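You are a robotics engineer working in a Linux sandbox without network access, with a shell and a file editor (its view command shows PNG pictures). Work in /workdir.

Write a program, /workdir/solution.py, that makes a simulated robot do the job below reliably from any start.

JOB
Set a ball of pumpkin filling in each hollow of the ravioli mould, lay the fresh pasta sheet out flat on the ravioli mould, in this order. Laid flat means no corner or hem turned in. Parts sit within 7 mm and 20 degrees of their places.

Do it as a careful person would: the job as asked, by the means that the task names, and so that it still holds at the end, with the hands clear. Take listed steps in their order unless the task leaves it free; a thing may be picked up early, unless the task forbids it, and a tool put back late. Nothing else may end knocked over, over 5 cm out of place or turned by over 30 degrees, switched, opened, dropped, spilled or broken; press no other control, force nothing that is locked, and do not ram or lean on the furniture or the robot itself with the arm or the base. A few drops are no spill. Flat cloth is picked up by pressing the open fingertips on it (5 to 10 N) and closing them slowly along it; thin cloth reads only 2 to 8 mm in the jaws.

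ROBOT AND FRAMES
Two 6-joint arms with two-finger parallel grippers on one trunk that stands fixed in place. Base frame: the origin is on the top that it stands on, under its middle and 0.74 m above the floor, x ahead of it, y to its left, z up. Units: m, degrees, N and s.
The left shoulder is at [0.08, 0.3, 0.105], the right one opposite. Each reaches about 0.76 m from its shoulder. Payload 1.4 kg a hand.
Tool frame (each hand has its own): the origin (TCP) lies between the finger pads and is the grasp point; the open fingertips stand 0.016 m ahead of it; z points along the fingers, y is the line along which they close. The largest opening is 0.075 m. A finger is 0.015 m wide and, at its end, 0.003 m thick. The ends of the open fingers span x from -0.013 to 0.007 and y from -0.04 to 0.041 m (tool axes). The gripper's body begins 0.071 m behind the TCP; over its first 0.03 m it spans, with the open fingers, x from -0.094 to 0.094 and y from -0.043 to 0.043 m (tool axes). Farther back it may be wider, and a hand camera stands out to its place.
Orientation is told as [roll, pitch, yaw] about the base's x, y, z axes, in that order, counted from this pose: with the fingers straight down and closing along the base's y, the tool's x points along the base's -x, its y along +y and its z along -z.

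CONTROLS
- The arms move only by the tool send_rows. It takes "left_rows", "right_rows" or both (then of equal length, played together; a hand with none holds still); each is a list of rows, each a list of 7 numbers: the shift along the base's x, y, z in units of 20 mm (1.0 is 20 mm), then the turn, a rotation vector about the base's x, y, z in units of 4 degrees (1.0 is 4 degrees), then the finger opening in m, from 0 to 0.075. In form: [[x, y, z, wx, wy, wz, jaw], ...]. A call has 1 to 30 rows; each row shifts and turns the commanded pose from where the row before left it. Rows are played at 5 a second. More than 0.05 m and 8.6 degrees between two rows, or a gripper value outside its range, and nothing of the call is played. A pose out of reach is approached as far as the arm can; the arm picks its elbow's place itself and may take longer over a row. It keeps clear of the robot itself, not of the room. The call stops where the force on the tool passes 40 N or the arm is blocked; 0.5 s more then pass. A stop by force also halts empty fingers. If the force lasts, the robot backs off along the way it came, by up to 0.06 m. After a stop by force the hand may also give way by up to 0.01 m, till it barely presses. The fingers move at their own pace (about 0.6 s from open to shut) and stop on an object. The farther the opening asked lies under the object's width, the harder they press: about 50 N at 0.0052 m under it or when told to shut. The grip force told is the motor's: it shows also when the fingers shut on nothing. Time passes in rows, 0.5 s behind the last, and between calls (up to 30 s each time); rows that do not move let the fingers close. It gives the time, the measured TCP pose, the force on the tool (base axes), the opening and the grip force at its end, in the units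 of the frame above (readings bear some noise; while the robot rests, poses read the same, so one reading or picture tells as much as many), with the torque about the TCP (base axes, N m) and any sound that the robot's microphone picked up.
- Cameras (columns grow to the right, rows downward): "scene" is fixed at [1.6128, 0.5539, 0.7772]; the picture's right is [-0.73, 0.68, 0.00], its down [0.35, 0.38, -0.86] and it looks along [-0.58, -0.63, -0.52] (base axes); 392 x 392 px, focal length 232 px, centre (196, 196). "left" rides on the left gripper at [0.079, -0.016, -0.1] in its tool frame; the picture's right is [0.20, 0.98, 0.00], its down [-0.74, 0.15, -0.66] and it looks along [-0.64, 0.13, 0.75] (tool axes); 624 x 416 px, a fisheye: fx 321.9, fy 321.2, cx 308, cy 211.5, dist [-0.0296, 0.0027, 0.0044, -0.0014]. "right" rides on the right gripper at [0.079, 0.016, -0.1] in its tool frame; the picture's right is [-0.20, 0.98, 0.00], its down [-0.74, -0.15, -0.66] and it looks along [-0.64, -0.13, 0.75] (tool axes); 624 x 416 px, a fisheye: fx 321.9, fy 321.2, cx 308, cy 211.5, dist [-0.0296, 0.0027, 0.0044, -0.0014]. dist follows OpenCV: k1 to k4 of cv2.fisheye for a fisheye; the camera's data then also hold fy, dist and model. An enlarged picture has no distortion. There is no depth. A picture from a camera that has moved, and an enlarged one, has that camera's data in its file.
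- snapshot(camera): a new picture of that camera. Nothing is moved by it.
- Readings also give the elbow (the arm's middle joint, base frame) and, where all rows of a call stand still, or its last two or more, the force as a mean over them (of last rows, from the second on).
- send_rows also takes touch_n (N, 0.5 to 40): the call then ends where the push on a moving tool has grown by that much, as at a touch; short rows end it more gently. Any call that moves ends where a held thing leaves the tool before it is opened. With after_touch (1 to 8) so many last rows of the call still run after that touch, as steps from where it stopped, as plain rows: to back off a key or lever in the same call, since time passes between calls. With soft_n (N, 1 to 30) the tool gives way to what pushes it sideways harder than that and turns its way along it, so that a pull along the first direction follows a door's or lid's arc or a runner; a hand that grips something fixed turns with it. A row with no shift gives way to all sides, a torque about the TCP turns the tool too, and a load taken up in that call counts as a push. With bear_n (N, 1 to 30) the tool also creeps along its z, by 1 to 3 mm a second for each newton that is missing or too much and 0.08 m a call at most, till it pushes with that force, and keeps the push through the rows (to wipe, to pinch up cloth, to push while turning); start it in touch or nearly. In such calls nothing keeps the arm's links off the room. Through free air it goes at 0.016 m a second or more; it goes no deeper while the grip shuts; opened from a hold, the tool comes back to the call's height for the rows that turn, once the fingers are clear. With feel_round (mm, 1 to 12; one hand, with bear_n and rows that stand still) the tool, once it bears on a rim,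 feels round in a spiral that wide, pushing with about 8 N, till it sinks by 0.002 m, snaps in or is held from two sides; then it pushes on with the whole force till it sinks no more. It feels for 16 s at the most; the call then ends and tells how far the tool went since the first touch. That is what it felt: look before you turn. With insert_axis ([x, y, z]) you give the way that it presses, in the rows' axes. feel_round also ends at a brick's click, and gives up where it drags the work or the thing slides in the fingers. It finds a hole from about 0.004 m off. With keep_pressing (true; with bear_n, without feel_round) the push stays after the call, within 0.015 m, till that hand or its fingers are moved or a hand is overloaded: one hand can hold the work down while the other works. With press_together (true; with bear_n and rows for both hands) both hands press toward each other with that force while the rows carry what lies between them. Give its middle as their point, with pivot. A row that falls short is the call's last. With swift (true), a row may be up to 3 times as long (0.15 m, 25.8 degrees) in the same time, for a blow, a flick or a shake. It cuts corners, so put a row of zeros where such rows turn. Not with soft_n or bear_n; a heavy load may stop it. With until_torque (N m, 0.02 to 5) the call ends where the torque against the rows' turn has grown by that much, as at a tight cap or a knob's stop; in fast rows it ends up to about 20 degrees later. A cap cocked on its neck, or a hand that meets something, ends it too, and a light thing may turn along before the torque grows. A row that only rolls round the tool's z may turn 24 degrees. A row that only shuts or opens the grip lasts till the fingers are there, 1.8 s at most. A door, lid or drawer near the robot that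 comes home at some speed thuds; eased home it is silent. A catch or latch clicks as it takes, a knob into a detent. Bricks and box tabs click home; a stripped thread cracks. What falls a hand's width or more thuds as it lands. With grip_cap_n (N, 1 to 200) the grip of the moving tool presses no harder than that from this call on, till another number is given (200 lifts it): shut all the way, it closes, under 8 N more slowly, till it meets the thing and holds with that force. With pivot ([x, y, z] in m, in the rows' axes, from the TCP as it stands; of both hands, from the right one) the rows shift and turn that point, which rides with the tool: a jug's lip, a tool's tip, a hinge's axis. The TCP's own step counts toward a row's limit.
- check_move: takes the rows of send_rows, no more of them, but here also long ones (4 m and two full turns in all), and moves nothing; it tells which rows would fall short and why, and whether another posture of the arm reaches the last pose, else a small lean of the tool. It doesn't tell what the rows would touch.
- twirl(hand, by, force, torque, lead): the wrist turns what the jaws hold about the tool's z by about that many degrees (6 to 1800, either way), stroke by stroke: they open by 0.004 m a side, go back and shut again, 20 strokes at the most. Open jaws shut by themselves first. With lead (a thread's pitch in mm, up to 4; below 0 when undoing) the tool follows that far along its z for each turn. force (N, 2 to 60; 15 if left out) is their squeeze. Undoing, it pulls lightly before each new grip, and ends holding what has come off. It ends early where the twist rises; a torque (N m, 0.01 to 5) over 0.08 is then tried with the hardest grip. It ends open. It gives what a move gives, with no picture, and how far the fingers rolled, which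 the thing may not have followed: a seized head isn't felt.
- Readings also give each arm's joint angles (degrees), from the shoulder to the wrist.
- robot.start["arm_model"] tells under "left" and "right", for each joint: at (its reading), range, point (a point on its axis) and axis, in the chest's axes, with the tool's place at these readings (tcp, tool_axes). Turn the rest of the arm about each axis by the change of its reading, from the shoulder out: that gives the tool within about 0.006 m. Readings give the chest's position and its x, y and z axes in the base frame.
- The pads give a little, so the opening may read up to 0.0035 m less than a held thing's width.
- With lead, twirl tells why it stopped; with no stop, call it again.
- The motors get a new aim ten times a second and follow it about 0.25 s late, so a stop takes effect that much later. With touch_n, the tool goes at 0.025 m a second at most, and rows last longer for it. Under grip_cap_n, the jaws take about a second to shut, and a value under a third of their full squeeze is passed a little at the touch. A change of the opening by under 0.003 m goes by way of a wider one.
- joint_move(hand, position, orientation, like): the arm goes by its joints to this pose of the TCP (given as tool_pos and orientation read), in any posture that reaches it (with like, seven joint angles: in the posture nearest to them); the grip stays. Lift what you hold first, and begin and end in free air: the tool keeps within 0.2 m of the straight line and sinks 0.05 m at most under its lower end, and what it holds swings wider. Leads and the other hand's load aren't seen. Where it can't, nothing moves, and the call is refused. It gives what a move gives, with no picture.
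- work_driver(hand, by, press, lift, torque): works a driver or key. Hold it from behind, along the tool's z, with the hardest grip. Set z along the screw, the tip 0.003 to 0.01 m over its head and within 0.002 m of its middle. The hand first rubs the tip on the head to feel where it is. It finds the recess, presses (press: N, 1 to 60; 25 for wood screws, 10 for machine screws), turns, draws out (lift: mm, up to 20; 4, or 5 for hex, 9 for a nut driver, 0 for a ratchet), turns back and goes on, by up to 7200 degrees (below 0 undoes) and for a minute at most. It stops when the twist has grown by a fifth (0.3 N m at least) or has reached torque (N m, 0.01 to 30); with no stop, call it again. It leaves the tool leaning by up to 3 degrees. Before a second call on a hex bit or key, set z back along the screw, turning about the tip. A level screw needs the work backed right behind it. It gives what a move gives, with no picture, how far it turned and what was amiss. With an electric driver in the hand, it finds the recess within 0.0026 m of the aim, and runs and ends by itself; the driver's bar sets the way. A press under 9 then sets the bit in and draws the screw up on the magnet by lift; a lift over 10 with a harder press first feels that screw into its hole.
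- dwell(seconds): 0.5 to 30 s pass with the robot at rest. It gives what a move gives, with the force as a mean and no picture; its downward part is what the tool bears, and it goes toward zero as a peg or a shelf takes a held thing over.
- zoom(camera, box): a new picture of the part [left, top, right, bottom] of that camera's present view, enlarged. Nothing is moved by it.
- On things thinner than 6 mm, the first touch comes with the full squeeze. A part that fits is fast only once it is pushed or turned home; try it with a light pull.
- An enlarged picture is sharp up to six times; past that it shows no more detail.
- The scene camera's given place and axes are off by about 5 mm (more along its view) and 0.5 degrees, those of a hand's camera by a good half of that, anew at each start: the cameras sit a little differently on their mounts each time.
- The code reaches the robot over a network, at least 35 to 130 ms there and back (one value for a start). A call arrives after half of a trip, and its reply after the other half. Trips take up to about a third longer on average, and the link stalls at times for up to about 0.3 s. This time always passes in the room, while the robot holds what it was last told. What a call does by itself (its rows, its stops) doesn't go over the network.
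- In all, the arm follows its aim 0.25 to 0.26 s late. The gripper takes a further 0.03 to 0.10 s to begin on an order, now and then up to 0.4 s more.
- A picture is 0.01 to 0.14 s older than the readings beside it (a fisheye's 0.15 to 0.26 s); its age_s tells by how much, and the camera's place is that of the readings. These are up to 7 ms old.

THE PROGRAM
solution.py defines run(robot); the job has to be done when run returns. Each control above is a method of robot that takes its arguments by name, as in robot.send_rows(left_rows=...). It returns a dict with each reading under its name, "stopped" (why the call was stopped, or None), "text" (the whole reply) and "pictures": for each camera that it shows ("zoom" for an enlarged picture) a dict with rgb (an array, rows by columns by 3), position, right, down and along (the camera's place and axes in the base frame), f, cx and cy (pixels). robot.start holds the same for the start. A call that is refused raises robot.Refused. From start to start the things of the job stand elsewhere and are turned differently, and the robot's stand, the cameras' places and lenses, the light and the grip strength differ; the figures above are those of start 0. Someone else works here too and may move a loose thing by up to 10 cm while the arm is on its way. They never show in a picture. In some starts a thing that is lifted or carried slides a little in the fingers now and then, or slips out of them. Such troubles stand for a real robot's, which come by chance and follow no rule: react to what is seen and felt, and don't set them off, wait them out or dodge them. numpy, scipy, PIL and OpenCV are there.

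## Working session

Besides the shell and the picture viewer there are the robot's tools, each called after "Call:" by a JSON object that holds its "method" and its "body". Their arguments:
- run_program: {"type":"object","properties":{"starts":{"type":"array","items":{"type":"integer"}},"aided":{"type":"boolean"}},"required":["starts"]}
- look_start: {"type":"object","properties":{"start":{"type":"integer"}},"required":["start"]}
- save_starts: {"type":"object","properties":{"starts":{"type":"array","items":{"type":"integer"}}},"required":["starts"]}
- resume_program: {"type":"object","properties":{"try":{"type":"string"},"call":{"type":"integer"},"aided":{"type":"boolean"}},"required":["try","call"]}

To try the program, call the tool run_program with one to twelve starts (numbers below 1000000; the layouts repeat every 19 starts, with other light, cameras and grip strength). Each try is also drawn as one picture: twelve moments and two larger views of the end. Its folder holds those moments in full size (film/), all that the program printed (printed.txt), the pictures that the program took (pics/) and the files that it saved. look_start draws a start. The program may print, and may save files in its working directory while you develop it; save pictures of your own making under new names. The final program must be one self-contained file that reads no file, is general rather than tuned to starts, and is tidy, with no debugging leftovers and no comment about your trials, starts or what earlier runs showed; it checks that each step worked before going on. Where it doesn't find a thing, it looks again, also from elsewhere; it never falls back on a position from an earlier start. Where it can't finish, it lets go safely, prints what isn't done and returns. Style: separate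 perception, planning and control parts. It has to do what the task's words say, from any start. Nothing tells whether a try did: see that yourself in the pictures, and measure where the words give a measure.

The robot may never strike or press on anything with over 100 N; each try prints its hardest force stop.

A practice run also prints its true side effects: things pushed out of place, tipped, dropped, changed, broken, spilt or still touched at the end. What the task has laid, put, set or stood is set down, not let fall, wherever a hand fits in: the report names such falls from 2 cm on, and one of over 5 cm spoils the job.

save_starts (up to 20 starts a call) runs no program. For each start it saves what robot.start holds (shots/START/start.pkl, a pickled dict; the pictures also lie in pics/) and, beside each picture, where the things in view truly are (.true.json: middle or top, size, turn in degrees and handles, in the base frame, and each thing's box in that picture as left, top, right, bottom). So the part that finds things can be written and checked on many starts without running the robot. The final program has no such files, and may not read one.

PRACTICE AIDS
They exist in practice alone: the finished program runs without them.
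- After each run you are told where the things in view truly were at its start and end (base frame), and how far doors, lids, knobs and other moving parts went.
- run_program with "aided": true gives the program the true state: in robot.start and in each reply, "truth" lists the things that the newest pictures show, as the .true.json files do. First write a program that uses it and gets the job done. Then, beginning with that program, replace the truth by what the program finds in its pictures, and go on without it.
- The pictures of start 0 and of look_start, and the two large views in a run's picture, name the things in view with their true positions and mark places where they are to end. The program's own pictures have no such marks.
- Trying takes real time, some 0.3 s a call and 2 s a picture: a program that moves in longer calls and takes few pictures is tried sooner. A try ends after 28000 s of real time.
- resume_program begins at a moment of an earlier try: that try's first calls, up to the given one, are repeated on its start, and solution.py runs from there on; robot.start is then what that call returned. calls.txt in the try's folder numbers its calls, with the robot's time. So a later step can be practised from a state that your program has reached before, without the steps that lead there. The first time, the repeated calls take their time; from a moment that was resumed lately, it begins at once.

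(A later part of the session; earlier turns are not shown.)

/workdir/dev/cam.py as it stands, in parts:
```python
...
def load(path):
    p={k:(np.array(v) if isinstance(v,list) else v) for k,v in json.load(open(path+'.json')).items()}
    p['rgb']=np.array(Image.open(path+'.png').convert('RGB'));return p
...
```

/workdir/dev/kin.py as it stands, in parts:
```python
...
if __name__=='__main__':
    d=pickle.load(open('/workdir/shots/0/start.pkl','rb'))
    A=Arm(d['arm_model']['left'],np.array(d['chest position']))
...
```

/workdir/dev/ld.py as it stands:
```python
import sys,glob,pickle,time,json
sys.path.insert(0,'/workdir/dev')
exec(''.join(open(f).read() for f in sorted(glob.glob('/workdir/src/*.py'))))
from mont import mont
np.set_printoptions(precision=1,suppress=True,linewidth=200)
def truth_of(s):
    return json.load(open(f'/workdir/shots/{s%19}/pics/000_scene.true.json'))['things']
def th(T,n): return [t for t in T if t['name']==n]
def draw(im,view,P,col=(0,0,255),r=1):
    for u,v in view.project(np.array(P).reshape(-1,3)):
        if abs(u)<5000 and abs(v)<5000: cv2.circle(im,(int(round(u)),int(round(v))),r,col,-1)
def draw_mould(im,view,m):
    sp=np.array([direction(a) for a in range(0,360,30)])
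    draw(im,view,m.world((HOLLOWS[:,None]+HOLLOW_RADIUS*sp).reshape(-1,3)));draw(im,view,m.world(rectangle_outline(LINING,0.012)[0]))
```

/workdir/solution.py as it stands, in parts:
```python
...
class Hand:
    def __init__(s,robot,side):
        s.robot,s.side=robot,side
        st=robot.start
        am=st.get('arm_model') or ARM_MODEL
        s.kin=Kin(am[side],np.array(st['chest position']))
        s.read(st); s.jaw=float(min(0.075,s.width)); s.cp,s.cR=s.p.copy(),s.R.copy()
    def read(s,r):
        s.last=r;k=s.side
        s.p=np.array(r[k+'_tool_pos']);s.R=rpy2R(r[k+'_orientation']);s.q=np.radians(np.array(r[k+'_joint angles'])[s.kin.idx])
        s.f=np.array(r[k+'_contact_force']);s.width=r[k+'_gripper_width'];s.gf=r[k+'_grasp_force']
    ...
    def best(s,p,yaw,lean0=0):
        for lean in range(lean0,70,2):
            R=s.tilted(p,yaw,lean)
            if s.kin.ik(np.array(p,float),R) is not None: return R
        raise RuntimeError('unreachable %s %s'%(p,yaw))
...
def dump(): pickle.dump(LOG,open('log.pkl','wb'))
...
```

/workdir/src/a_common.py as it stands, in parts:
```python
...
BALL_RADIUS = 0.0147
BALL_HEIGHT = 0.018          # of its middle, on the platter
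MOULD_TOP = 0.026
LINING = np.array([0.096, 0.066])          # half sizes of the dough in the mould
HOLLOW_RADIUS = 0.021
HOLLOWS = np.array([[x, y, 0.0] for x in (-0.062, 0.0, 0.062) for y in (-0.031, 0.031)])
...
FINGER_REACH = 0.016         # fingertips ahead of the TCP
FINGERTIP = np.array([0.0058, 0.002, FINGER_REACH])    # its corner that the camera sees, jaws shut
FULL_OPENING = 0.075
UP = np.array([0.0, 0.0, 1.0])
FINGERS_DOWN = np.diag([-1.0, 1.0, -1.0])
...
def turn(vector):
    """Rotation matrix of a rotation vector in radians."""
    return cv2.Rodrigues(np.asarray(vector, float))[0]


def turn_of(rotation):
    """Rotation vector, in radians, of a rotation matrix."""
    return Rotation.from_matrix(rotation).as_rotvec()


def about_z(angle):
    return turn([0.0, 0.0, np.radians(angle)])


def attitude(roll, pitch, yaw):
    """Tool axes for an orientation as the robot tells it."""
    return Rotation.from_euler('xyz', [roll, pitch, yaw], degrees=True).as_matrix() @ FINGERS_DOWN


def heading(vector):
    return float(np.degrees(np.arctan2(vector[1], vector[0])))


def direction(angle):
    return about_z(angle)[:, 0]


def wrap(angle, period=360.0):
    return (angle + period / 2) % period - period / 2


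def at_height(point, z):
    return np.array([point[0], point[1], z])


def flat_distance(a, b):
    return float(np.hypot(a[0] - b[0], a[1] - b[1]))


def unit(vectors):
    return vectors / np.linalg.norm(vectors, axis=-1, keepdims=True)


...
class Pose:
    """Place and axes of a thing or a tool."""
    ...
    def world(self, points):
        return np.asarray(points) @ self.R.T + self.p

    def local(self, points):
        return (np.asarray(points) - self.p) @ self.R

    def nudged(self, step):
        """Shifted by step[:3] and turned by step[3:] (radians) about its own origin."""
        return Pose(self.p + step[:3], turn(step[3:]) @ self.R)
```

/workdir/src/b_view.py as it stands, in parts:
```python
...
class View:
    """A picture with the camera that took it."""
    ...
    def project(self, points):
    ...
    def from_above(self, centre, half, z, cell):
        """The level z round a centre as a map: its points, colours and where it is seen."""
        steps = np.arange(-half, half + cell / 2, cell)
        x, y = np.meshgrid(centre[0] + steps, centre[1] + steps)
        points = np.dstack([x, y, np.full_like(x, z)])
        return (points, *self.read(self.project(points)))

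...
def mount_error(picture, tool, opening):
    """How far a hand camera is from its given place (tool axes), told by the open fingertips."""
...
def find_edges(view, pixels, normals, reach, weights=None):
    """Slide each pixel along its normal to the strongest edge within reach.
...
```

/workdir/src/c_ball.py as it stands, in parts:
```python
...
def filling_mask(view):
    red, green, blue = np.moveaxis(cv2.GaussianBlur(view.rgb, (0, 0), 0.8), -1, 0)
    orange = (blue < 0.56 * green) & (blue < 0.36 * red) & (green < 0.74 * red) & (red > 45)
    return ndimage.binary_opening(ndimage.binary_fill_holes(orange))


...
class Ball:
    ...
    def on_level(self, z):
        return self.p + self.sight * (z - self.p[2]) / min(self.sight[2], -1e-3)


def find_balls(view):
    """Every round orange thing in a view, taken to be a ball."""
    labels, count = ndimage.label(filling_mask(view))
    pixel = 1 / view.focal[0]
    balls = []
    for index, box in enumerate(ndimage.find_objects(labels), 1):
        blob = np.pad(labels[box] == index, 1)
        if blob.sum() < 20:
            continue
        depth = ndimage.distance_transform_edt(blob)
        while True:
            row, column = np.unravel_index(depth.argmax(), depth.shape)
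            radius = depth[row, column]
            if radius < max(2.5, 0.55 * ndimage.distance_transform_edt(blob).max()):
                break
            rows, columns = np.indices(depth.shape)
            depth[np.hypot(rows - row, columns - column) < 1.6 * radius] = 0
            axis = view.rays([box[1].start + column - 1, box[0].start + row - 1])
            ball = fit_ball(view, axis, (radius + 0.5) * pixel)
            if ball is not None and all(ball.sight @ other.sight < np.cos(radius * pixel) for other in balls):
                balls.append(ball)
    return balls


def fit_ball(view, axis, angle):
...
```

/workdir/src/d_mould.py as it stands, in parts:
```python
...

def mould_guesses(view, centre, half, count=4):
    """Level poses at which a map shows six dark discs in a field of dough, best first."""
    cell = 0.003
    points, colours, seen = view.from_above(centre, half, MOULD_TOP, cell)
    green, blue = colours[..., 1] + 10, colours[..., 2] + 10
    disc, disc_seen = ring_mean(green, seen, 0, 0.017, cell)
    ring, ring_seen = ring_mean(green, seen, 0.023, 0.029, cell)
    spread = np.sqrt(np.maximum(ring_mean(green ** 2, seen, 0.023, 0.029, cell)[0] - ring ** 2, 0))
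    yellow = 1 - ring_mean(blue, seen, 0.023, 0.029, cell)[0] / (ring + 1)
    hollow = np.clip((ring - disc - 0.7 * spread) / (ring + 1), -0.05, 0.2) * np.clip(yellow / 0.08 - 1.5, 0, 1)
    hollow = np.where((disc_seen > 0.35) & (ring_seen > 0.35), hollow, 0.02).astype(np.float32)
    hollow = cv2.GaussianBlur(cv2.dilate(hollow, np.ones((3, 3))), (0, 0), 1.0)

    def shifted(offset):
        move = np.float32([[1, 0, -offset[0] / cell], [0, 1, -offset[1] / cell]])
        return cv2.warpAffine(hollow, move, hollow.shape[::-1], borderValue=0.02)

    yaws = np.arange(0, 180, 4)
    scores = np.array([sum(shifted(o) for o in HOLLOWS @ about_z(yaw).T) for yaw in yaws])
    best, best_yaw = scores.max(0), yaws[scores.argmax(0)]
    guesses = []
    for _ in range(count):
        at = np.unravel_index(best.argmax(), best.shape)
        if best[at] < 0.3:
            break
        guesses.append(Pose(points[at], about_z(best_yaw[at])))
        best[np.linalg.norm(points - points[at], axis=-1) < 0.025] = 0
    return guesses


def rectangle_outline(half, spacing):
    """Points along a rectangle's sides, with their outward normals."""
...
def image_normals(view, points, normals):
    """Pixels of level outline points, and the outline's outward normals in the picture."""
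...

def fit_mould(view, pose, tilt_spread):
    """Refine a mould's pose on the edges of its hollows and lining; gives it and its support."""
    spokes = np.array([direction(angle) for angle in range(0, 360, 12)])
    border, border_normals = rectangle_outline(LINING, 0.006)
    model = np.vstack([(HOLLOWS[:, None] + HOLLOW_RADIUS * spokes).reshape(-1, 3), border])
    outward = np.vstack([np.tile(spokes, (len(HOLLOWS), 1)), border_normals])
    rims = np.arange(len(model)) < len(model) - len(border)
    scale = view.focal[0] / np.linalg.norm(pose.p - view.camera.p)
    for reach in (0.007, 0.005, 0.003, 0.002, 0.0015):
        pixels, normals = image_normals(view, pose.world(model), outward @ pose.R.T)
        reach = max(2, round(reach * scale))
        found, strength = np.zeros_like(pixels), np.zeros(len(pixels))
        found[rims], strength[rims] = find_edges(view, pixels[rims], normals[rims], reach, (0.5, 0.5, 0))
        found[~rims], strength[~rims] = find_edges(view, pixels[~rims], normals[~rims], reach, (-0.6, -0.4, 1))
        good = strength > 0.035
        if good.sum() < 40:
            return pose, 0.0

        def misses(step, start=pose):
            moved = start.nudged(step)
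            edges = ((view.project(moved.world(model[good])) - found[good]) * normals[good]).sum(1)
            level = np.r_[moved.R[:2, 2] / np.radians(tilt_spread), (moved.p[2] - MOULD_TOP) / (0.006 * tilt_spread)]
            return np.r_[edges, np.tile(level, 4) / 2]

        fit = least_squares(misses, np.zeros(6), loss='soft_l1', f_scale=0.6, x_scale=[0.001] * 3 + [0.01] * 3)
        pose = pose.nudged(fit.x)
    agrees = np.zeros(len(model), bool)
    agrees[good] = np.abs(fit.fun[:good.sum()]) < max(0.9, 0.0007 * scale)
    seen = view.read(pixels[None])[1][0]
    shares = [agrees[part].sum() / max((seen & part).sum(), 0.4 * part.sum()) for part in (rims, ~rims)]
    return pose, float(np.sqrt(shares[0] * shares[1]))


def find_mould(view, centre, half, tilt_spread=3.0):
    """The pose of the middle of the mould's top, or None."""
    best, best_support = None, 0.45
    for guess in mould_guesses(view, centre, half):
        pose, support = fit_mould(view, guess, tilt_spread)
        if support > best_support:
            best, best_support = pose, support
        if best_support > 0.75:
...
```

View /workdir/pics/m.png

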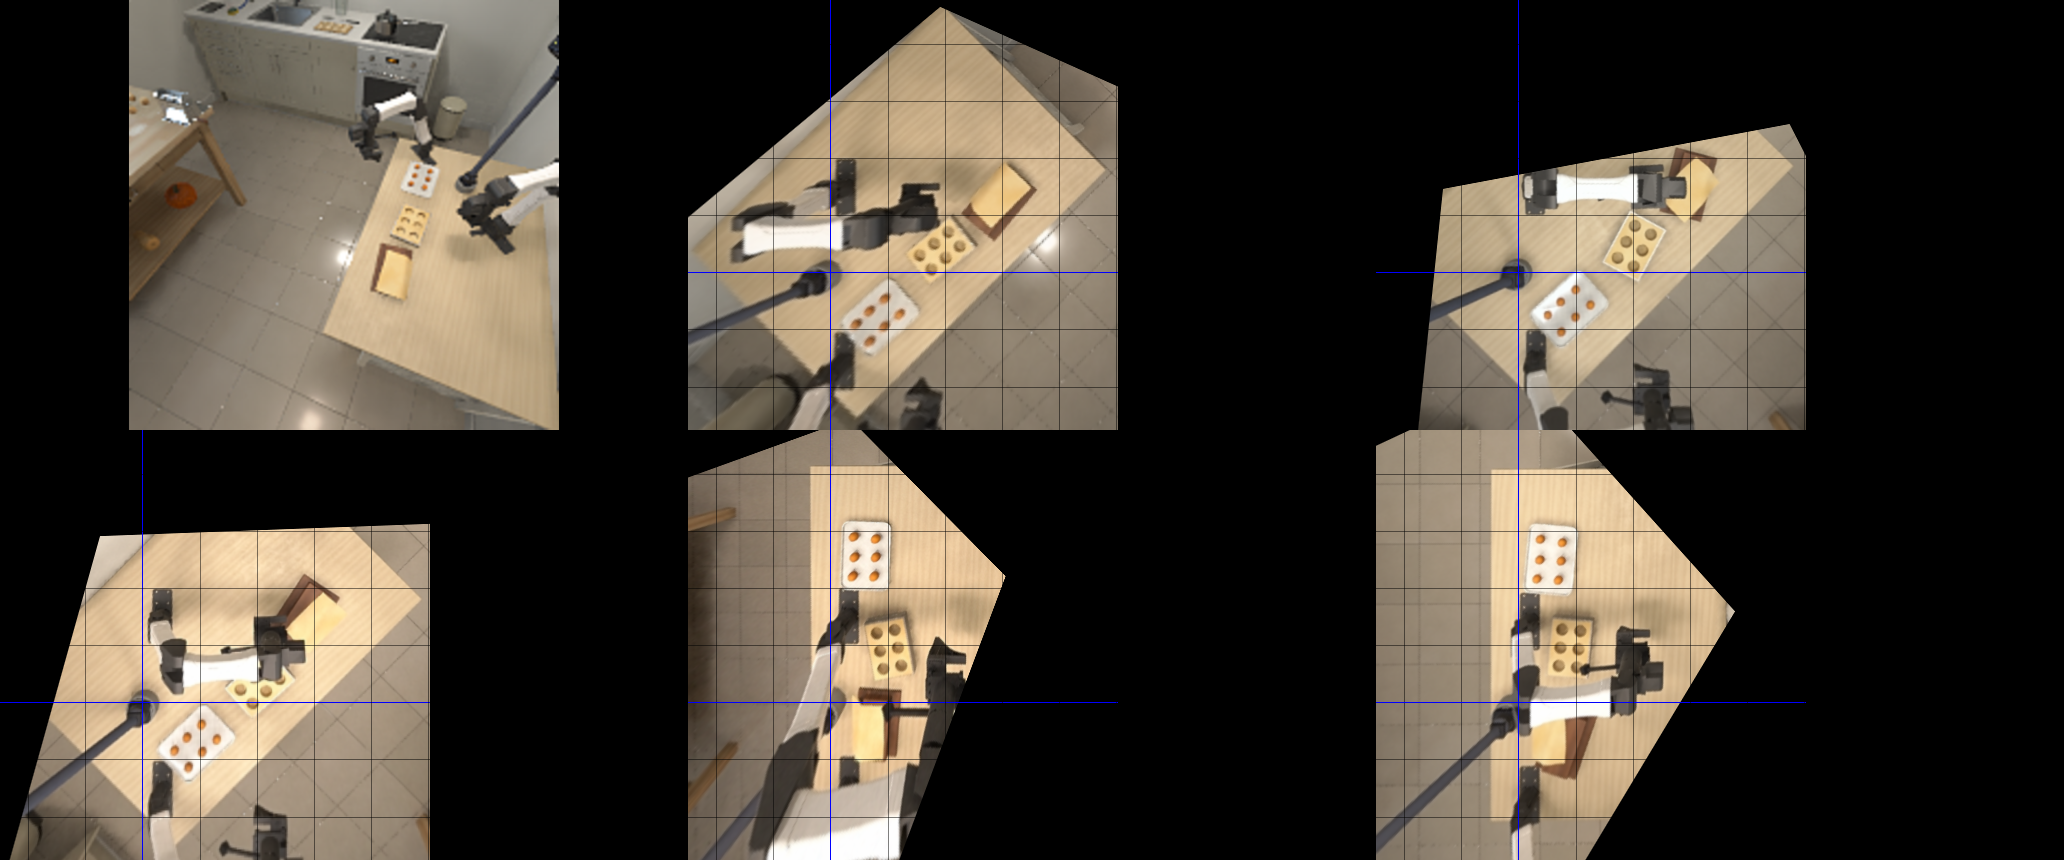

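```bash
cd /workdir && sed -i 's/FINGERTIP = np.array(\[0.0058, 0.002, FINGER_REACH\])/FINGERTIP = np.array([0.0058, 0.0016, FINGER_REACH])/' src/a_common.py && python3 - <<'EOF'
s=open('/workdir/src/d_mould.py').read()
s=s.replace('''def mould_guesses(view, centre, half, count=4):''','''def mould_guesses(view, centre, half, yaws, count):''')
s=s.replace('''    yaws = np.arange(0, 180, 4)
''','')
s=s.replace('''    points, colours, seen = view.from_above(centre, half, MOULD_TOP, cell)
''','''    points, colours, seen = view.from_above(centre, half + 0.12, MOULD_TOP, cell)
''')
s=s.replace('''    guesses = []
''','''    best[np.abs(points - centre)[..., :2].max(-1) > half] = 0
    guesses = []
''')
a=s.index('def fit_mould')
s=s[:a]+'''def fit_mould(view, pose, tilt_spread):
    """Refine a mould's pose on the edges of its hollows and lining; gives it and its support."""
    spokes = np.array([direction(angle) for angle in range(0, 360, 12)])
    border, border_normals = rectangle_outline(LINING, 0.006)
    model = np.vstack([(HOLLOWS[:, None] + HOLLOW_RADIUS * spokes).reshape(-1, 3), border])
    outward = np.vstack([np.tile(spokes, (len(HOLLOWS), 1)), border_normals])
    parts = np.r_[np.repeat(np.arange(6), len(spokes)), 8 + border_normals @ [1, 2, 0]].astype(int)
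    rims = parts < 6
    scale = view.focal[0] / np.linalg.norm(pose.p - view.camera.p)
    for reach in (0.007, 0.005, 0.003, 0.002, 0.0015):
        pixels, normals = image_normals(view, pose.world(model), outward @ pose.R.T)
        reach = max(2, round(reach * scale))
        found, strength = np.zeros_like(pixels), np.zeros(len(pixels))
        found[rims], strength[rims] = find_edges(view, pixels[rims], normals[rims], reach, (0.5, 0.5, 0))
        found[~rims], strength[~rims] = find_edges(view, pixels[~rims], normals[~rims], reach, (-0.6, -0.4, 1))
        good = strength > 0.03
        if good.sum() < 40:
            return pose, 0.0

        def misses(step, start=pose):
            moved = start.nudged(step)
            edges = ((view.project(moved.world(model[good])) - found[good]) * normals[good]).sum(1)
            level = np.r_[moved.R[:2, 2] / np.radians(tilt_spread), (moved.p[2] - MOULD_TOP) / (0.005 * tilt_spread)]
            return np.r_[edges, np.tile(level, 4) / 2]

        fit = least_squares(misses, np.zeros(6), loss='soft_l1', f_scale=0.6, x_scale=[0.001] * 3 + [0.01] * 3)
        pose = pose.nudged(fit.x)
    agrees = np.zeros(len(model), bool)
    agrees[good] = np.abs(fit.fun[:good.sum()]) < max(1.0, 0.0008 * scale)
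    seen = view.read(pixels[None])[1][0]
    shares = [agrees[parts == part].sum() / (seen & (parts == part)).sum()
              for part in np.unique(parts) if (seen & (parts == part)).sum() >= 10]
    if len(shares) < 4:
        return pose, 0.0
    return pose, float(np.mean(shares) - 0.12 * sum(share < 0.25 for share in shares) - 0.015 * (10 - len(shares)))


def find_mould(view, centre, half, yaw=None, tilt_spread=3.0):
    """The pose of the middle of the mould's top, within half of a centre and near a yaw if given."""
    yaws = np.arange(0, 180, 4) if yaw is None else yaw + np.arange(-9, 10, 3)
    guesses = mould_guesses(view, centre, half, yaws, 1 if half < 0.03 else 5)
    bare = copy.copy(view)
    bare.usable = view.usable * ~ndimage.binary_dilation(filling_mask(view), iterations=2)
    pose, support = max((fit_mould(bare, guess, tilt_spread) for guess in guesses),
                        key=lambda fit: fit[1], default=(None, 0))
    return pose if support > 0.55 else None


def levelling(mould):
    """The rotation that takes a camera's error of tilt out of what it sees."""
    axis = np.cross(mould.R[:, 2], UP)
    return turn(axis)


def seat_errors(view, mould):
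    """For each hollow, how far its ball is from its middle: inf if it is empty, nan if not in sight."""
    seats = mould.world(HOLLOWS + [0, 0, SEAT_HEIGHT - MOULD_TOP])
    tops = view.project(mould.world(HOLLOWS + [0, 0, 0.002]))
    filling = cv2.blur(filling_mask(view).astype(np.float32), (5, 5))
    covered, seen = (values[0] for values in view.read(tops[None], filling))
    errors = np.where(seen, np.inf, np.nan)
    for index in np.nonzero(seen & (covered > 0.5))[0]:
        towards = seats[index] - view.camera.p
        ball = fit_ball(view, unit(towards), BALL_RADIUS / np.linalg.norm(towards))
        errors[index] = np.nan if ball is None else np.linalg.norm(np.cross(ball.sight, towards))
    return errors


'''
open('/workdir/src/d_mould.py','w').write(s)
s=open('/workdir/src/a_common.py').read()
s=s.replace("MOULD_TOP = 0.026","SEAT_HEIGHT = 0.021          # of its middle, in a hollow\nMOULD_TOP = 0.026")
open('/workdir/src/a_common.py','w').write(s)
s=open('/workdir/src/c_ball.py').read()
s=s.replace("""        while True:
""","""        smallest = max(2.5, 0.55 * depth.max())
        while True:
""").replace("if radius < max(2.5, 0.55 * ndimage.distance_transform_edt(blob).max()):","if radius < smallest:")
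open('/workdir/src/c_ball.py','w').write(s)
EOF
cat > src/m_plan.py <<'EOF'
# =============================================================== PLANNING

class Kinematics:
    """What one arm can reach, from the robot's own model of it."""

    def __init__(self, model, chest):
        self.joints = [i for i, axis in enumerate(model['axis']) if np.linalg.norm(axis) > 0.5]
        self.zero = np.radians(model['at'])[self.joints]
        self.limits = np.radians(model['range'])[self.joints]
        self.points = np.array(model['point'])[self.joints] + chest
        self.axes = unit(np.array(model['axis'])[self.joints])
        self.tool = Pose(np.array(model['tcp']) + chest,
                         Rotation.from_matrix(np.array(model['tool_axes']).T).as_matrix())
        self.base = at_height(self.points[0], 0.0)

    def azimuth(self, point):
        return heading(point - self.base)

    def radius(self, point):
        return flat_distance(point, self.base)

    def forward(self, angles):
        """The tool's pose, and each joint's place and axis."""
        link, points, axes = Pose(np.zeros(3), np.eye(3)), [], []
        for point, axis, angle in zip(self.points, self.axes, angles - self.zero):
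            points.append(link.world(point))
            axes.append(link.R @ axis)
            rotation = turn(axis * angle)
            link = Pose(link.world(point - rotation @ point), link.R @ rotation)
        return Pose(link.world(self.tool.p), link.R @ self.tool.R), np.array(points), np.array(axes)

    def solve(self, pose, margin):
        """Joint angles for a tool pose that stay a margin inside their ranges, or None."""
        low, high = self.limits[:, 0] + np.radians(margin), self.limits[:, 1] - np.radians(margin)
        angles = np.radians([self.azimuth(pose.p - 0.15 * pose.R[:, 2]) * self.axes[0, 2], 15, 100, 50, 90, 0])
        jaws = self.forward(angles)[0].R.T @ pose.R[:, 1]
        angles[5] = np.arctan2(-jaws[0], jaws[1]) * np.sign(self.axes[5] @ self.tool.R[:, 2])
        for _ in range(25):
            angles = np.clip(angles, low, high)
            tool, points, axes = self.forward(angles)
            error = np.r_[pose.p - tool.p, 0.15 * turn_of(pose.R @ tool.R.T)]
            if np.linalg.norm(error) < 3e-4:
                return angles
            jacobian = np.vstack([np.cross(axes, tool.p - points).T, 0.15 * axes.T])
            step = np.linalg.solve(jacobian.T @ jacobian + 1e-5 * np.eye(6), jacobian.T @ error)
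            angles = angles + step * min(1, 0.4 / np.abs(step).max())
        return None

    def reaches(self, pose, margin=4):
        return self.solve(pose, margin) is not None

    def camera_yaw(self, point):
        """The hand's yaw at a point: camera towards the shoulder, or turned aside where that is too near."""
        aside = np.interp(self.radius(point), [0.11, 0.2], [75, 0])
        return self.azimuth(point) - aside * np.sign(self.azimuth(point))

    def least_lean(self, stations, most=45):
        """The smallest pitch at which the hand reaches each (point, yaw), or None."""
        for lean in range(0, most + 1, 2):
            for pitch in (-lean, lean):
                if all(self.reaches(Pose(point, attitude(0, pitch, yaw))) for point, yaw in stations):
                    return pitch
        return None

    def leaned(self, pose, margin=3):
        """The pose, with the fingers leaned away from the shoulder as far as it takes to reach it."""
        axis = -direction(self.azimuth(pose.p) + 90)
        for lean in range(0, 70, 2):
            candidate = Pose(pose.p, turn(axis * np.radians(lean)) @ pose.R)
            if self.reaches(candidate, margin):
                return candidate
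        return None

    def arc(self, start, goal, step, turn_step=7.0):
        """Poses from start to goal that swing round the shoulder."""
        def polar(pose):
            azimuth = self.azimuth(pose.p)
            relative = about_z(-azimuth) @ pose.R @ FINGERS_DOWN
            return np.r_[azimuth, self.radius(pose.p), pose.p[2],
                         Rotation.from_matrix(relative).as_euler('xyz', degrees=True)]

        def pose_of(x):
            return Pose(self.base + x[1] * direction(x[0]) + x[2] * UP, attitude(x[3], x[4], x[5] + x[0]))

        first, last = polar(start), polar(goal)
        rough = [pose_of(x) for x in np.linspace(first, last, 9)]
        count = 8 * max(steps_between(a, b, step, turn_step) for a, b in zip(rough, rough[1:]))
        between = [pose_of(x) for x in np.linspace(first, last, int(count) + 2)[1:-1]]
        path = [start] + [self.leaned(pose, 2) or pose for pose in between] + [goal]
        return [pose for a, b in zip(path, path[1:]) for pose in straight(a, b, 1.3 * step, 1.2 * turn_step)]


def steps_between(start, goal, step, turn_step):
    return max(np.linalg.norm(goal.p - start.p) / step,
               np.degrees(np.linalg.norm(turn_of(goal.R @ start.R.T))) / turn_step)


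def straight(start, goal, step, turn_step=6.0):
    """Evenly spaced poses on the straight way from start to goal."""
    count = max(1, int(np.ceil(steps_between(start, goal, step, turn_step))))
    change = np.r_[goal.p - start.p, turn_of(goal.R @ start.R.T)]
    return [start.nudged(change * i / count) for i in range(1, count + 1)]


def view_pose(kinematics, point, height=0.14, back=0.04):
    """A pose from which the hand's camera looks down on a point, or None."""
    yaw = kinematics.camera_yaw(point)
    place = at_height(point - back * direction(yaw), height)
    outward = direction(kinematics.azimuth(place))
    place += outward * (np.clip(kinematics.radius(place), 0.14, 0.5) - kinematics.radius(place))
    return kinematics.leaned(Pose(place, attitude(0, 0, yaw)))


def ball_pitch(kinematics, ball, hollow):
    """One pitch for both taking and setting a ball, so that it stays upright; None if out of reach."""
    return kinematics.least_lean([(at_height(point, z) + 0.01 * direction(kinematics.azimuth(point)),
                                   kinematics.camera_yaw(point))
                                  for point in (ball, hollow) for z in (0.03, 0.08)])


EOF
cat > src/p_arm.py <<'EOF'
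# ================================================================ CONTROL

class Unfinished(Exception):
    """The job cannot go on."""


class Arm:
    """One arm: its readings, its moves and its camera."""

    def __init__(self, robot, side):
        self.robot, self.side = robot, side
        self.kinematics = Kinematics(robot.start['arm_model'][side], np.array(robot.start['chest position']))
        self._note(robot.start)
        self.home = self.aim = self.tool
        self.jaw = min(self.opening, FULL_OPENING)
        self.mount_errors = []

    def _note(self, reply):
        self.tool = Pose(np.array(reply[self.side + '_tool_pos']), attitude(*reply[self.side + '_orientation']))
        self.opening = reply[self.side + '_gripper_width']
        self.force = np.array(reply[self.side + '_contact_force'])

    def play(self, poses, jaws=None, **options):
        """Go through poses, one a row. False if the move was stopped or fell short."""
        jaws = [self.jaw] * len(poses) if jaws is None else jaws
        rows = [[*map(float, (b.p - a.p) / 0.02), *map(float, np.degrees(turn_of(b.R @ a.R.T)) / 4), float(jaw)]
                for a, b, jaw in zip([self.aim] + poses, poses, jaws)]
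        self.jaw = float(jaws[-1])
        for first in range(0, len(rows), 30):
            reply = self.robot.send_rows(**{self.side + '_rows': rows[first:first + 30]}, **options)
            self._note(reply)
            if reply['stopped'] or 'out of reach' in reply['text']:
                self.aim = self.tool
                return False
        self.aim = poses[-1]
        return True

    def line(self, goal, step=0.02, rest=1, **options):
        return self.play(straight(self.aim, goal, step) + [goal] * rest, **options)

    def shift(self, offset, step=0.02, rest=1, **options):
        """Move by an offset from where the tool is read to be."""
        return self.line(Pose(self.aim.p + offset, self.aim.R), step, rest, **options)

    def settle(self, point, step=0.01, tolerance=0.0008):
        """Bring the read TCP to a point in free air, making up for what the soft joints leave."""
        if not self.line(Pose(point, self.aim.R), step):
            return False
        for _ in range(3):
            left = point - self.tool.p
            if np.linalg.norm(left) < tolerance or np.linalg.norm(left) > 0.008:
                break
            if not self.shift(left, step):
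                return False
        return True

    def rise(self, height, step=0.02):
        """Go straight up to a height, leaning the hand if it must."""
        if self.aim.p[2] > height - 0.003:
            return True
        path = straight(self.aim, Pose(at_height(self.aim.p, height), self.aim.R), step)
        path = [self.aim] + [self.kinematics.leaned(pose, 2) or pose for pose in path]
        return self.play([pose for a, b in zip(path, path[1:]) for pose in straight(a, b, 1.1 * step)])

    def travel(self, goal, clearance=0.085, step=0.035):
        """Go to a pose, keeping the TCP at least as high as clearance on the way."""
        if flat_distance(self.aim.p, goal.p) < 0.012:
            clearance = 0
        over = Pose(at_height(goal.p, max(goal.p[2], clearance)), goal.R)
        over = self.kinematics.leaned(over, 2) or over
        return (self.rise(clearance)
                and self.play(self.kinematics.arc(self.aim, over, step) + straight(over, goal, 0.02) + [goal]))

    def set_jaws(self, opening, rows=3, **options):
        return self.play([self.aim] * rows, [opening] * rows, **options)

    def look(self):
        picture = self.robot.snapshot(camera=self.side)['pictures'][self.side]
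        if self.opening > 0.045 and len(self.mount_errors) < 9:
            error = mount_error(picture, self.tool, self.opening)
            if error is not None:
                self.mount_errors += [error] * (3 if self.opening > 0.07 else 1)
        mount = np.median(self.mount_errors, 0) if self.mount_errors else np.zeros(3)
        return hand_view(picture, self.tool, self.opening, mount)


EOF
cat > src/q_search.py <<'EOF'
class Workplace:
    """The robot, and where it last saw the things."""

    SCENE_SPOTS = ((0.42, 0.18), (0.2, -0.12), (0.2, 0.45), (0.5, -0.35), (0.55, 0.55), (0.15, -0.55))

    def __init__(self, robot):
        self.robot = robot
        self.arms = [Arm(robot, side) for side in ('left', 'right')]
        self.scene = View(robot.start['pictures']['scene'])
        self.active = None
        self.mould = None

    def use(self, arm):
        """Hand the work to an arm; the other one goes out of its way."""
        if self.active not in (None, arm):
            self.active.travel(self.active.home, 0.12)
        self.active = arm
        return arm

    def nearest_arm(self, *points):
        """The arm at work while it reaches the points with ease, else the one that reaches them best."""
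        def strain(arm):
            return max(arm.kinematics.radius(point) for point in points) - 0.12 * (arm is self.active)
        return min(self.arms, key=strain)

    def scene_view(self, point, half):
        """An enlarged picture of the scene camera round a point, or None if that is out of its sight."""
        size = np.array(self.scene.rgb.shape[1::-1])
        pixel = self.scene.project(at_height(point, MOULD_TOP))
        depth = self.scene.camera.local(at_height(point, MOULD_TOP))[2]
        if depth < 0.1:
            return None
        radius = np.clip(half * self.scene.focal[0] / depth, 25, size.min() / 2)
        if np.any(np.abs(pixel - size / 2) > size / 2 + radius / 2):
            return None
        pixel = np.clip(pixel, radius, size - radius)
        box = [int(value) for value in np.r_[pixel - radius, pixel + radius]]
        return View(self.robot.zoom(camera='scene', box=box)['pictures']['zoom'])

    def hand_view(self, point, **where):
        """Take a hand's camera over a point; gives its view, or None if it cannot get there."""
        arm = self.use(self.nearest_arm(point))
        pose = view_pose(arm.kinematics, point, **where)
        if pose is None:
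            return None
        arm.jaw = FULL_OPENING if arm.jaw > 0.01 else arm.jaw
        arm.travel(pose)
        return arm.look()

    def searches(self, *hints):
        """Views of the table for a thing that is not in sight: from the scene camera, then from the hands."""
        for point in hints + tuple(np.array([x, y, 0]) for x, y in self.SCENE_SPOTS):
            yield self.scene_view(point, 0.3)
        for point in hints:
            yield self.hand_view(point, height=0.16, back=0.07)
        for arm in self.arms:
            inward = -np.sign(arm.kinematics.base[1])
            for radius, azimuth in ((0.36, 0), (0.36, 65), (0.2, 25), (0.25, -55)):
                self.use(arm)
                point = arm.kinematics.base + radius * direction(inward * azimuth)
                yield self.hand_view(point)
                for x, y in self.SCENE_SPOTS[:3]:
                    yield self.scene_view(np.array([x, y, 0]), 0.3)

    def search(self, finder, *hints):
        for view in self.searches(*hints):
            found = None if view is None else finder(view)
            if found is not None:
                return found
        return None


def on_table(point):
    """Whether a point lies where the arms can work."""
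    return -0.1 < point[0] < 0.8 and abs(point[1]) < 0.85


EOF
cat > src/r_fill.py <<'EOF'
class Filling:
    """The first step: a ball into each hollow."""

    GRIP = np.array([-0.001, 0.0, 0.012])      # where a ball's middle is held, in tool axes
    OPENING = 0.05
    HOVER = 0.075

    def __init__(self, place):
        self.place = place
        self.filled = np.zeros(len(HOLLOWS), bool)
        self.loose = []
        self.hints = ()

    def run(self):
        self.find_loose()
        self.inspect()
        for _ in range(20):
            if self.filled.all() and self.inspect().all():
                return
            if not self.loose and not self.find_loose():
                if self.inspect().all():
                    return
                break
            self.move_one()
        raise Unfinished(f'{np.sum(~self.filled)} of the hollows have no ball')

    def hollows(self):
        return self.place.mould.world(HOLLOWS)

    def is_loose(self, point):
        if self.place.mould is None:
            return on_table(point)
        return on_table(point) and all(flat_distance(point, hollow) > 0.02 for hollow in self.hollows())

    def loose_in(self, view):
        """The balls in a view that lie on the table, the platter or the mould, but in no hollow."""
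        balls = [ball for ball in find_balls(view) if ball.sight[2] < -0.2]
        found = []
        for ball in balls:
            point = ball.on_level(BALL_HEIGHT)
            distance = np.linalg.norm(point - view.camera.p)
            if np.linalg.norm(ball.p - point) < 0.03 + 0.18 * distance and self.is_loose(point):
                found.append(ball)
        return found

    def find_loose(self):
        balls = self.place.search(lambda view: self.loose_in(view) or None, *self.hints)
        self.loose = [ball.on_level(BALL_HEIGHT) for ball in balls or []]
        return bool(self.loose)

    def inspect(self):
        """Look at the whole mould and note which hollows hold a ball."""
        view = self.place.survey_mould(self.loose)
        errors = seat_errors(view, self.place.mould)
        self.filled = np.where(np.isnan(errors), self.filled, errors < 0.007)
        return self.filled

    def move_one(self):
        arm = self.place.use(self.place.nearest_arm(self.loose[0], *self.hollows()))
        reach = arm.kinematics.radius
        self.loose.sort(key=reach)
        guess = self.loose.pop(0)
        index = min(np.nonzero(~self.filled)[0], key=lambda i: reach(self.hollows()[i]))
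        pitch = ball_pitch(arm.kinematics, guess, self.hollows()[index])
        if pitch is not None and self.take(arm, guess, pitch):
            self.put(arm, index, pitch)

    def take(self, arm, guess, pitch):
        """Close in on the ball nearest a guess, and grip it."""
        axes = attitude(0, pitch, arm.kinematics.camera_yaw(guess))
        arm.jaw = self.OPENING
        arm.travel(Pose(at_height(guess, self.HOVER), axes), self.HOVER)
        near = False
        for _ in range(6):
            balls = [ball.p for ball in self.loose_in(arm.look()) if ball.whole > 0.4]
            if not balls:
                break
            ball = min(balls, key=lambda point: flat_distance(point, guess))
            if not near:
                self.update_loose([point for point in balls if point is not ball], ball)
            grasp, guess = ball - axes @ self.GRIP, ball
            if near and flat_distance(grasp, arm.tool.p) < 0.007:
                arm.settle(grasp)
                arm.set_jaws(0.0, grip_cap_n=7)
                if self.holds(arm):
                    return True
                arm.set_jaws(self.OPENING)
                break
            near = flat_distance(grasp, arm.tool.p) < 0.025
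            if near:
                arm.line(Pose(at_height(grasp, max(arm.aim.p[2] - 0.02, grasp[2] + 0.014)), axes), rest=0)
                arm.line(Pose(grasp + 0.012 * UP, axes), 0.012)
            else:
                arm.travel(Pose(at_height(grasp, self.HOVER), axes), self.HOVER)
        self.hints = (guess,)
        return False

    def update_loose(self, seen, taken):
        unseen = [old for old in self.loose if all(flat_distance(old, new) > 0.035 for new in seen + [taken])]
        self.loose = seen + unseen

    @staticmethod
    def holds(arm):
        return 0.018 < arm.opening < 0.036

    def put(self, arm, index, pitch):
        """Carry the held ball over a hollow, centre it by sight and let it down."""
        target = self.hollows()[index]
        axes = attitude(0, pitch, arm.kinematics.camera_yaw(target))
        arm.travel(Pose(at_height(target - axes @ self.GRIP, self.HOVER - 0.008), axes), self.HOVER, 0.03)
        for attempt in range(7):
            if not self.holds(arm):
                self.hints = (arm.tool.p,)
                self.loose = []
                return
            view = arm.look()
            mould = self.place.track_mould(view)
            if mould is None:
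                self.inspect()
                index = min(np.nonzero(~self.filled)[0], key=lambda i: flat_distance(self.hollows()[i], target))
                arm.travel(Pose(at_height(self.hollows()[index] - axes @ self.GRIP, self.HOVER), axes), self.HOVER)
                continue
            held = self.held_ball(arm, view)
            level = levelling(mould)
            error = level @ (mould.world(HOLLOWS[index]) - held)
            tips = mould.local(arm.tool.world([[x, y, FINGER_REACH] for x in (-0.005, 0.005) for y in (-0.017, 0.017)]))
            error[2] = 0.0015 - tips[:, 2].min()
            sideways = np.hypot(*error[:2])
            debug('put', index, 'err', error * 1000, 'held', arm.tool.local(held) * 1000)
            if error[2] > -0.003 and (sideways < 0.0013 or attempt > 3 and sideways < 0.003):
                break
            if sideways > 0.004 and error[2] < -0.008:
                arm.shift(at_height(error, 0), rest=0)
                arm.settle(arm.aim.p + (error[2] + 0.005) * UP)
            else:
                arm.settle(arm.tool.p + error)
        arm.set_jaws(arm.opening + 0.009)
        arm.rise(self.HOVER)
        self.filled[index] = True

    def held_ball(self, arm, view):
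        expected = arm.tool.world(self.GRIP)
        balls = [ball.p for ball in find_balls(view) if np.linalg.norm(ball.p - expected) < 0.014]
        return min(balls, key=lambda point: np.linalg.norm(point - expected), default=expected)


EOF
python3 - <<'EOF'
s=open('/workdir/src/q_search.py').read()
s=s.replace('''

def on_table''','''
    def track_mould(self, view):
        """The mould in a close view, if it is still where it was."""
        mould = find_mould(view, self.mould.p, 0.025, self.mould.yaw)
        if mould is not None:
            self.mould = mould
        return mould

    def survey_mould(self, others=()):
        """Find the mould and look at the whole of it with a hand's camera; gives that view."""
        def anywhere(view):
            return find_mould(view, np.array([0.35, 0.0, 0.0]), 0.6, tilt_spread=3.0 if view.fisheye is not None else 0.7)

        guess = self.mould
        for _ in range(4):
            guess = guess or self.search(anywhere, *([] if self.mould is None else [self.mould.p]))
            if guess is None:
                break
            self.use(self.nearest_arm(guess.p, *others))
            view = self.hand_view(guess.p)
            found = None if view is None else find_mould(view, guess.p, 0.15)
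            if found is not None:
                if abs(wrap(found.yaw - guess.yaw)) > 90:
                    found = Pose(found.p, found.R @ about_z(180))
                self.mould = found
                if flat_distance(found.p, guess.p) < 0.04:
                    return view
            guess = found
        raise Unfinished('the mould was not found')


def on_table''')
open('/workdir/src/q_search.py','w').write(s)
EOF
cat > src/z_run.py <<'EOF'
def run(robot):
    place = Workplace(robot)
    try:
        Filling(place).run()
    except Unfinished as reason:
        print('Not done:', reason)
EOF
cat > dev/tail.py <<'EOF'

# ---- development only
import pickle as _pk, traceback as _tb
np.set_printoptions(precision=1,suppress=True,linewidth=200)
_T=[0,0]
def debug(*a): print(f'[{_T[0]} {_T[1]:.0f}s]',*a)
class _Proxy:
    def __init__(s,robot):
        s.r=robot;s.Refused=robot.Refused;s.start=dict(robot.start);s.log=[];s.last=s.start;s.truth=None
        if 'arm_model' not in s.start: s.start['arm_model']=_ARM
        if 'left_tool_pos' not in s.start:
            s.start.update(robot.dwell(seconds=0.5));s.last=s.start
        if 'scene' not in s.start.get('pictures',{}): s.start['pictures']=robot.snapshot(camera='scene')['pictures']
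    def __getattr__(s,name):
        def call(**kw):
            r=getattr(s.r,name)(**kw);_T[0]+=1
            if 'time_s' in r:
                s.last=r;_T[1]=r['time_s']
                extra=[l for l in r['text'].split('\n') if not l.startswith(('left_','right_','time_s','chest','left joints','right joints'))]
                if extra: debug('!',[e[:150] for e in extra],r['left_tool_pos'])
            for k,p in r.get('pictures',{}).items():
                side=kw['camera'] if kw['camera']!='scene' else 'left'
                s.truth=r.get('truth')
                s.log.append(dict(tag=f"c{_T[0]} {_T[1]:.0f}s",cam=kw['camera'],pic=p,p=np.array(s.last[side+'_tool_pos']),R=attitude(*s.last[side+'_orientation']),w=s.last[side+'_gripper_width'],truth=r.get('truth')))
            return r
        return call
_run=globals().get('experiment') or run
def run(robot):
    p=_Proxy(robot)
    try: _run(p)
    finally:
        _pk.dump(p.log,open('log.pkl','wb'));print('\n'*3+'.'*1500)
EOF
python3 - <<'EOF'
import pickle
d=pickle.load(open('/workdir/shots/0/start.pkl','rb'))
open('/workdir/dev/tail.py','a').write('_ARM='+repr(d['arm_model'])+'\n')
EOF
sed -i "s/;print('\\\\n'\*3+'.'\*1500)//" dev/tail.py
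cat > dev/build.sh <<'EOF'
#!/bin/bash
cd /workdir; cat src/*.py $1 dev/tail.py > solution.py; python3 -c "import ast;ast.parse(open('solution.py').read())"; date
EOF
chmod +x dev/build.sh; echo "def debug(*a): pass" >> dev/ld.py; python3 /tmp/t.py 2>&1 | grep -v "^start" | cut -c1-90 | grep "mould \[" | awk '{print $1,$2,$(NF>12?3:3),$0}' | cut -d' ' -f4- | head -40; dev/build.sh
```

```text
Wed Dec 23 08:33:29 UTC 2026
```

Call:
{"method": "run_program", "body": {"starts": [13,1], "aided": true}}

```text
start 13: the program ran to its end; ended at 244 s after 254 calls; force stops 3, the hardest at 40 N; side effects: none; picture: runs/009_start13/film.png
truly, at the start (base frame, m): ravioli mould middle [0.401, 0.094, 0.013], turned 39.0 degrees; pumpkin filling ball middle [0.262, -0.127, 0.018], turned -120.0 degrees; fresh pasta sheet middle [0.598, 0.286, 0.026], its own corners [[0.577, 0.172, 0.029], [0.711, 0.307, 0.028], [0.62, 0.394, 0.016], [0.494, 0.261, 0.003]], 98% lying open; ravioli mould top [0.401, 0.094, 0.026], turned 39.0 degrees; pasta board middle [0.595, 0.254, 0.014], turned 50.0 degrees; white platter middle [0.187, -0.143, 0.006], turned 42.0 degrees
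truly, at the end (base frame, m): ravioli mould middle [0.401, 0.094, 0.013], turned 39.0 degrees; pumpkin filling ball middle [0.161, -0.219, 0.018], turned 48.0 degrees; pumpkin filling ball middle [0.375, 0.029, 0.021], turned 42.0 degrees; pumpkin filling ball middle [0.431, 0.155, 0.021], turned -77.0 degrees; pumpkin filling ball middle [0.424, 0.069, 0.021], turned -1.0 degrees; pumpkin filling ball middle [0.385, 0.117, 0.021], turned -128.0 degrees; pumpkin filling ball middle [0.335, 0.077, 0.021], turned 70.0 degrees; fresh pasta sheet middle [0.598, 0.286, 0.026], its own corners [[0.577, 0.172, 0.029], [0.711, 0.307, 0.028], [0.62, 0.394, 0.016], [0.494, 0.261, 0.003]], 98% lying open; ravioli mould top [0.401, 0.094, 0.026], turned 39.0 degrees; white platter middle [0.187, -0.144, 0.006], turned 42.0 degrees
ach, approached as far as the arm can: row 1 (row 1: the arm would meet the other arm; short by 0.025 m and 4.0 degrees)', 'the left forearm leant on something, up to 5 N'] [0.2039, -0.1811, 0.0793]
[232 224s] ! ['left hand out of reach, approached as far as the arm can: row 1 (row 1: the arm would meet the other arm; short by 0.024 m and 4.0 degrees)', 'the left forearm leant on something, up to 5 N'] [0.2039, -0.1811, 0.0793]
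[234 225s] ! ['left hand out of reach, approached as far as the arm can: row 1 (row 1: the arm would meet the other arm; short by 0.024 m and 4.0 degrees)', 'the left forearm leant on something, up to 5 N'] [0.2039, -0.1811, 0.0793]
[236 226s] ! ['left hand out of reach, approached as far as the arm can: row 1 (row 1: the arm would meet the other arm; short by 0.025 m and 4.0 degrees)', 'the left forearm leant on something, up to 5 N'] [0.2039, -0.1811, 0.0793]
[238 227s] ! ['left hand out of reach, approached as far as the arm can: row 1 (row 1: the arm would meet the other arm; short by 0.024 m and 4.0 degrees)', 'the left forearm leant on something, up to 5 N'] [0.2039, -0.1811, 0.0792]
[239 228s] ! ['left hand out of reach, approached as far as the arm can: row 1 (row 1: the arm would meet the other arm; short by 0.013 m and 0.0 degrees)', 'the left forearm leant on something, up to 5 N'] [0.2039, -0.1811, 0.0792]
[240 230s] ! ['the right upper arm leant on something, up to 12 N'] [0.2005, -0.1828, 0.08]
[244 235s] ! ['right hand out of reach, approached as far as the arm can: row 6 (row 6: the arm is stretched; short by 0.0 m and 4.0 degrees)'] [0.2005, -0.1829, 0.0798]
[246 239s] ! ['right hand out of reach, approached as far as the arm can: row 7 (row 7: the arm is stretched; short by 0.005 m and 7.0 degrees)', 'stops so far: 1, the hardest at 40 N', 'stopped in row 8 (right hand): the force on the tool passed its limit at 40 N (the readings are from after the stop); the commanded pose is now the me'] [0.2006, -0.1829, 0.0798]
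[248 241s] ! ['stops so far: 2, the hardest at 40 N', 'stopped in row 3 (right hand): the force on the tool passed its limit at 40 N (the readings are from after the stop); the commanded pose is now the me'] [0.2006, -0.1829, 0.0798]
[253 244s] ! ['stops so far: 3, the hardest at 40 N', 'stopped in row 4 (right hand): the force on the tool passed its limit at 40 N (the readings are from after the stop); the commanded pose is now the me'] [0.2006, -0.1829, 0.0797]
Not done: 1 of the hollows have no ball

start 1: the program ran to its end; ended at 203 s after 173 calls; force stops 0; side effects: none; picture: runs/009_start1/film.png
truly, at the start (base frame, m): ravioli mould middle [0.206, 0.22, 0.013], turned -95.0 degrees; pumpkin filling ball middle [0.104, 0.591, 0.018], turned -90.0 degrees; pumpkin filling ball middle [0.102, 0.52, 0.018], turned -137.0 degrees; pumpkin filling ball middle [0.092, 0.455, 0.018], turned 102.0 degrees; pumpkin filling ball middle [0.178, 0.579, 0.018], turned 169.0 degrees; pumpkin filling ball middle [0.175, 0.516, 0.018], turned 48.0 degrees; pumpkin filling ball middle [0.165, 0.45, 0.018], turned -98.0 degrees; fresh pasta sheet middle [0.131, -0.076, 0.016], its own corners [[0.069, 0.018, 0.001], [0.07, -0.172, 0.001], [0.191, -0.166, 0.029], [0.191, 0.018, 0.032]], 95% lying open; ravioli mould top [0.206, 0.22, 0.026], turned -95.0 degrees; pasta board middle [0.187, -0.112, 0.014], turned -109.0 degrees; white platter middle [0.136, 0.518, 0.006], turned -95.0 degrees
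truly, at the end (base frame, m): ravioli mould middle [0.206, 0.22, 0.013], turned -95.0 degrees; pumpkin filling ball middle [0.24, 0.218, 0.021], turned 166.0 degrees; pumpkin filling ball middle [0.177, 0.225, 0.021], turned -173.0 degrees; pumpkin filling ball middle [0.17, 0.163, 0.021], turned 5.0 degrees; pumpkin filling ball middle [0.233, 0.155, 0.021], turned 59.0 degrees; pumpkin filling ball middle [0.245, 0.281, 0.021], turned -10.0 degrees; pumpkin filling ball middle [0.18, 0.287, 0.021], turned -70.0 degrees; fresh pasta sheet middle [0.131, -0.076, 0.016], its own corners [[0.069, 0.018, 0.001], [0.07, -0.172, 0.001], [0.191, -0.166, 0.029], [0.191, 0.018, 0.032]], 95% lying open; ravioli mould top [0.206, 0.22, 0.026], turned -95.0 degrees; white platter middle [0.136, 0.518, 0.006], turned -95.0 degrees; pasta board middle [0.187, -0.112, 0.014], turned -109.0 degrees
[17 19s] put 5 err [ -0.4  13.3 -23.2] held [ 0.2 -0.4 10.8]
[21 22s] put 5 err [-0.9 -0.  -5.7] held [ 0.4 -0.4 10.5]
[24 25s] put 5 err [ 0.1  0.2 -0.1] held [ 0.3 -0.5 10.4]
[41 46s] put 3 err [  2.3  -5.1 -23.4] held [ 0.6 -0.2 12.2]
[45 49s] put 3 err [-1.5 -1.1 -4.6] held [ 0.8 -0.2 11.7]
[48 51s] put 3 err [-0.3 -0.5  0.3] held [ 0.8 -0.2 11.7]
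[61 68s] put 1 err [ -1.9  -4.5 -23. ] held [ 1.3 -0.2 11.4]
[66 72s] put 1 err [-3.  -0.4 -3.5] held [-1. -0. 12.]
[69 75s] put 1 err [-0.5 -0.9 -0.3] held [-1.  0. 12.]
[84 95s] put 4 err [  7.7  12.2 -26.3] held [ 1.6 -0.  11.3]
[88 98s] put 4 err [ 1.  -0.9 -3.4] held [ 2.5 -0.4 10.2]
[91 100s] put 4 err [-0.  -0.3  0.1] held [ 2.2 -0.4 10.4]
[106 122s] put 2 err [ -1.5  -4.2 -23.5] held [-0.2  0.1 11.6]
[110 125s] put 2 err [ 0.6 -0.6 -5.7] held [-0.2 -0.3 11.2]
[115 130s] put 2 err [-0.3 -0.3  0.2] held [ 0.2 -0.5 10.8]
[130 151s] put 0 err [  0.2  -4.5 -25.9] held [ 0.4 -0.  11.7]
[133 153s] put 0 err [-2.1 -0.9 -1.9] held [ 1.1 -0.1 10.8]
[136 156s] put 0 err [-0.1 -0.1 -0.2] held [ 0.9 -0.4 11.1]
[150 178s] ! ["left hand out of reach, approached as far as the arm can: row 11 (row 11: the arm would meet the robot's body; short by 0.008 m and 7.0 degrees)"] [0.1634, 0.2585, 0.0729]
[159 189s] ! ["left hand out of reach, approached as far as the arm can: row 14 (row 14: the arm would meet the robot's body; short by 0.008 m and 7.0 degrees)"] [0.1585, 0.2538, 0.0777]
Not done: 1 of the hollows have no ball
```

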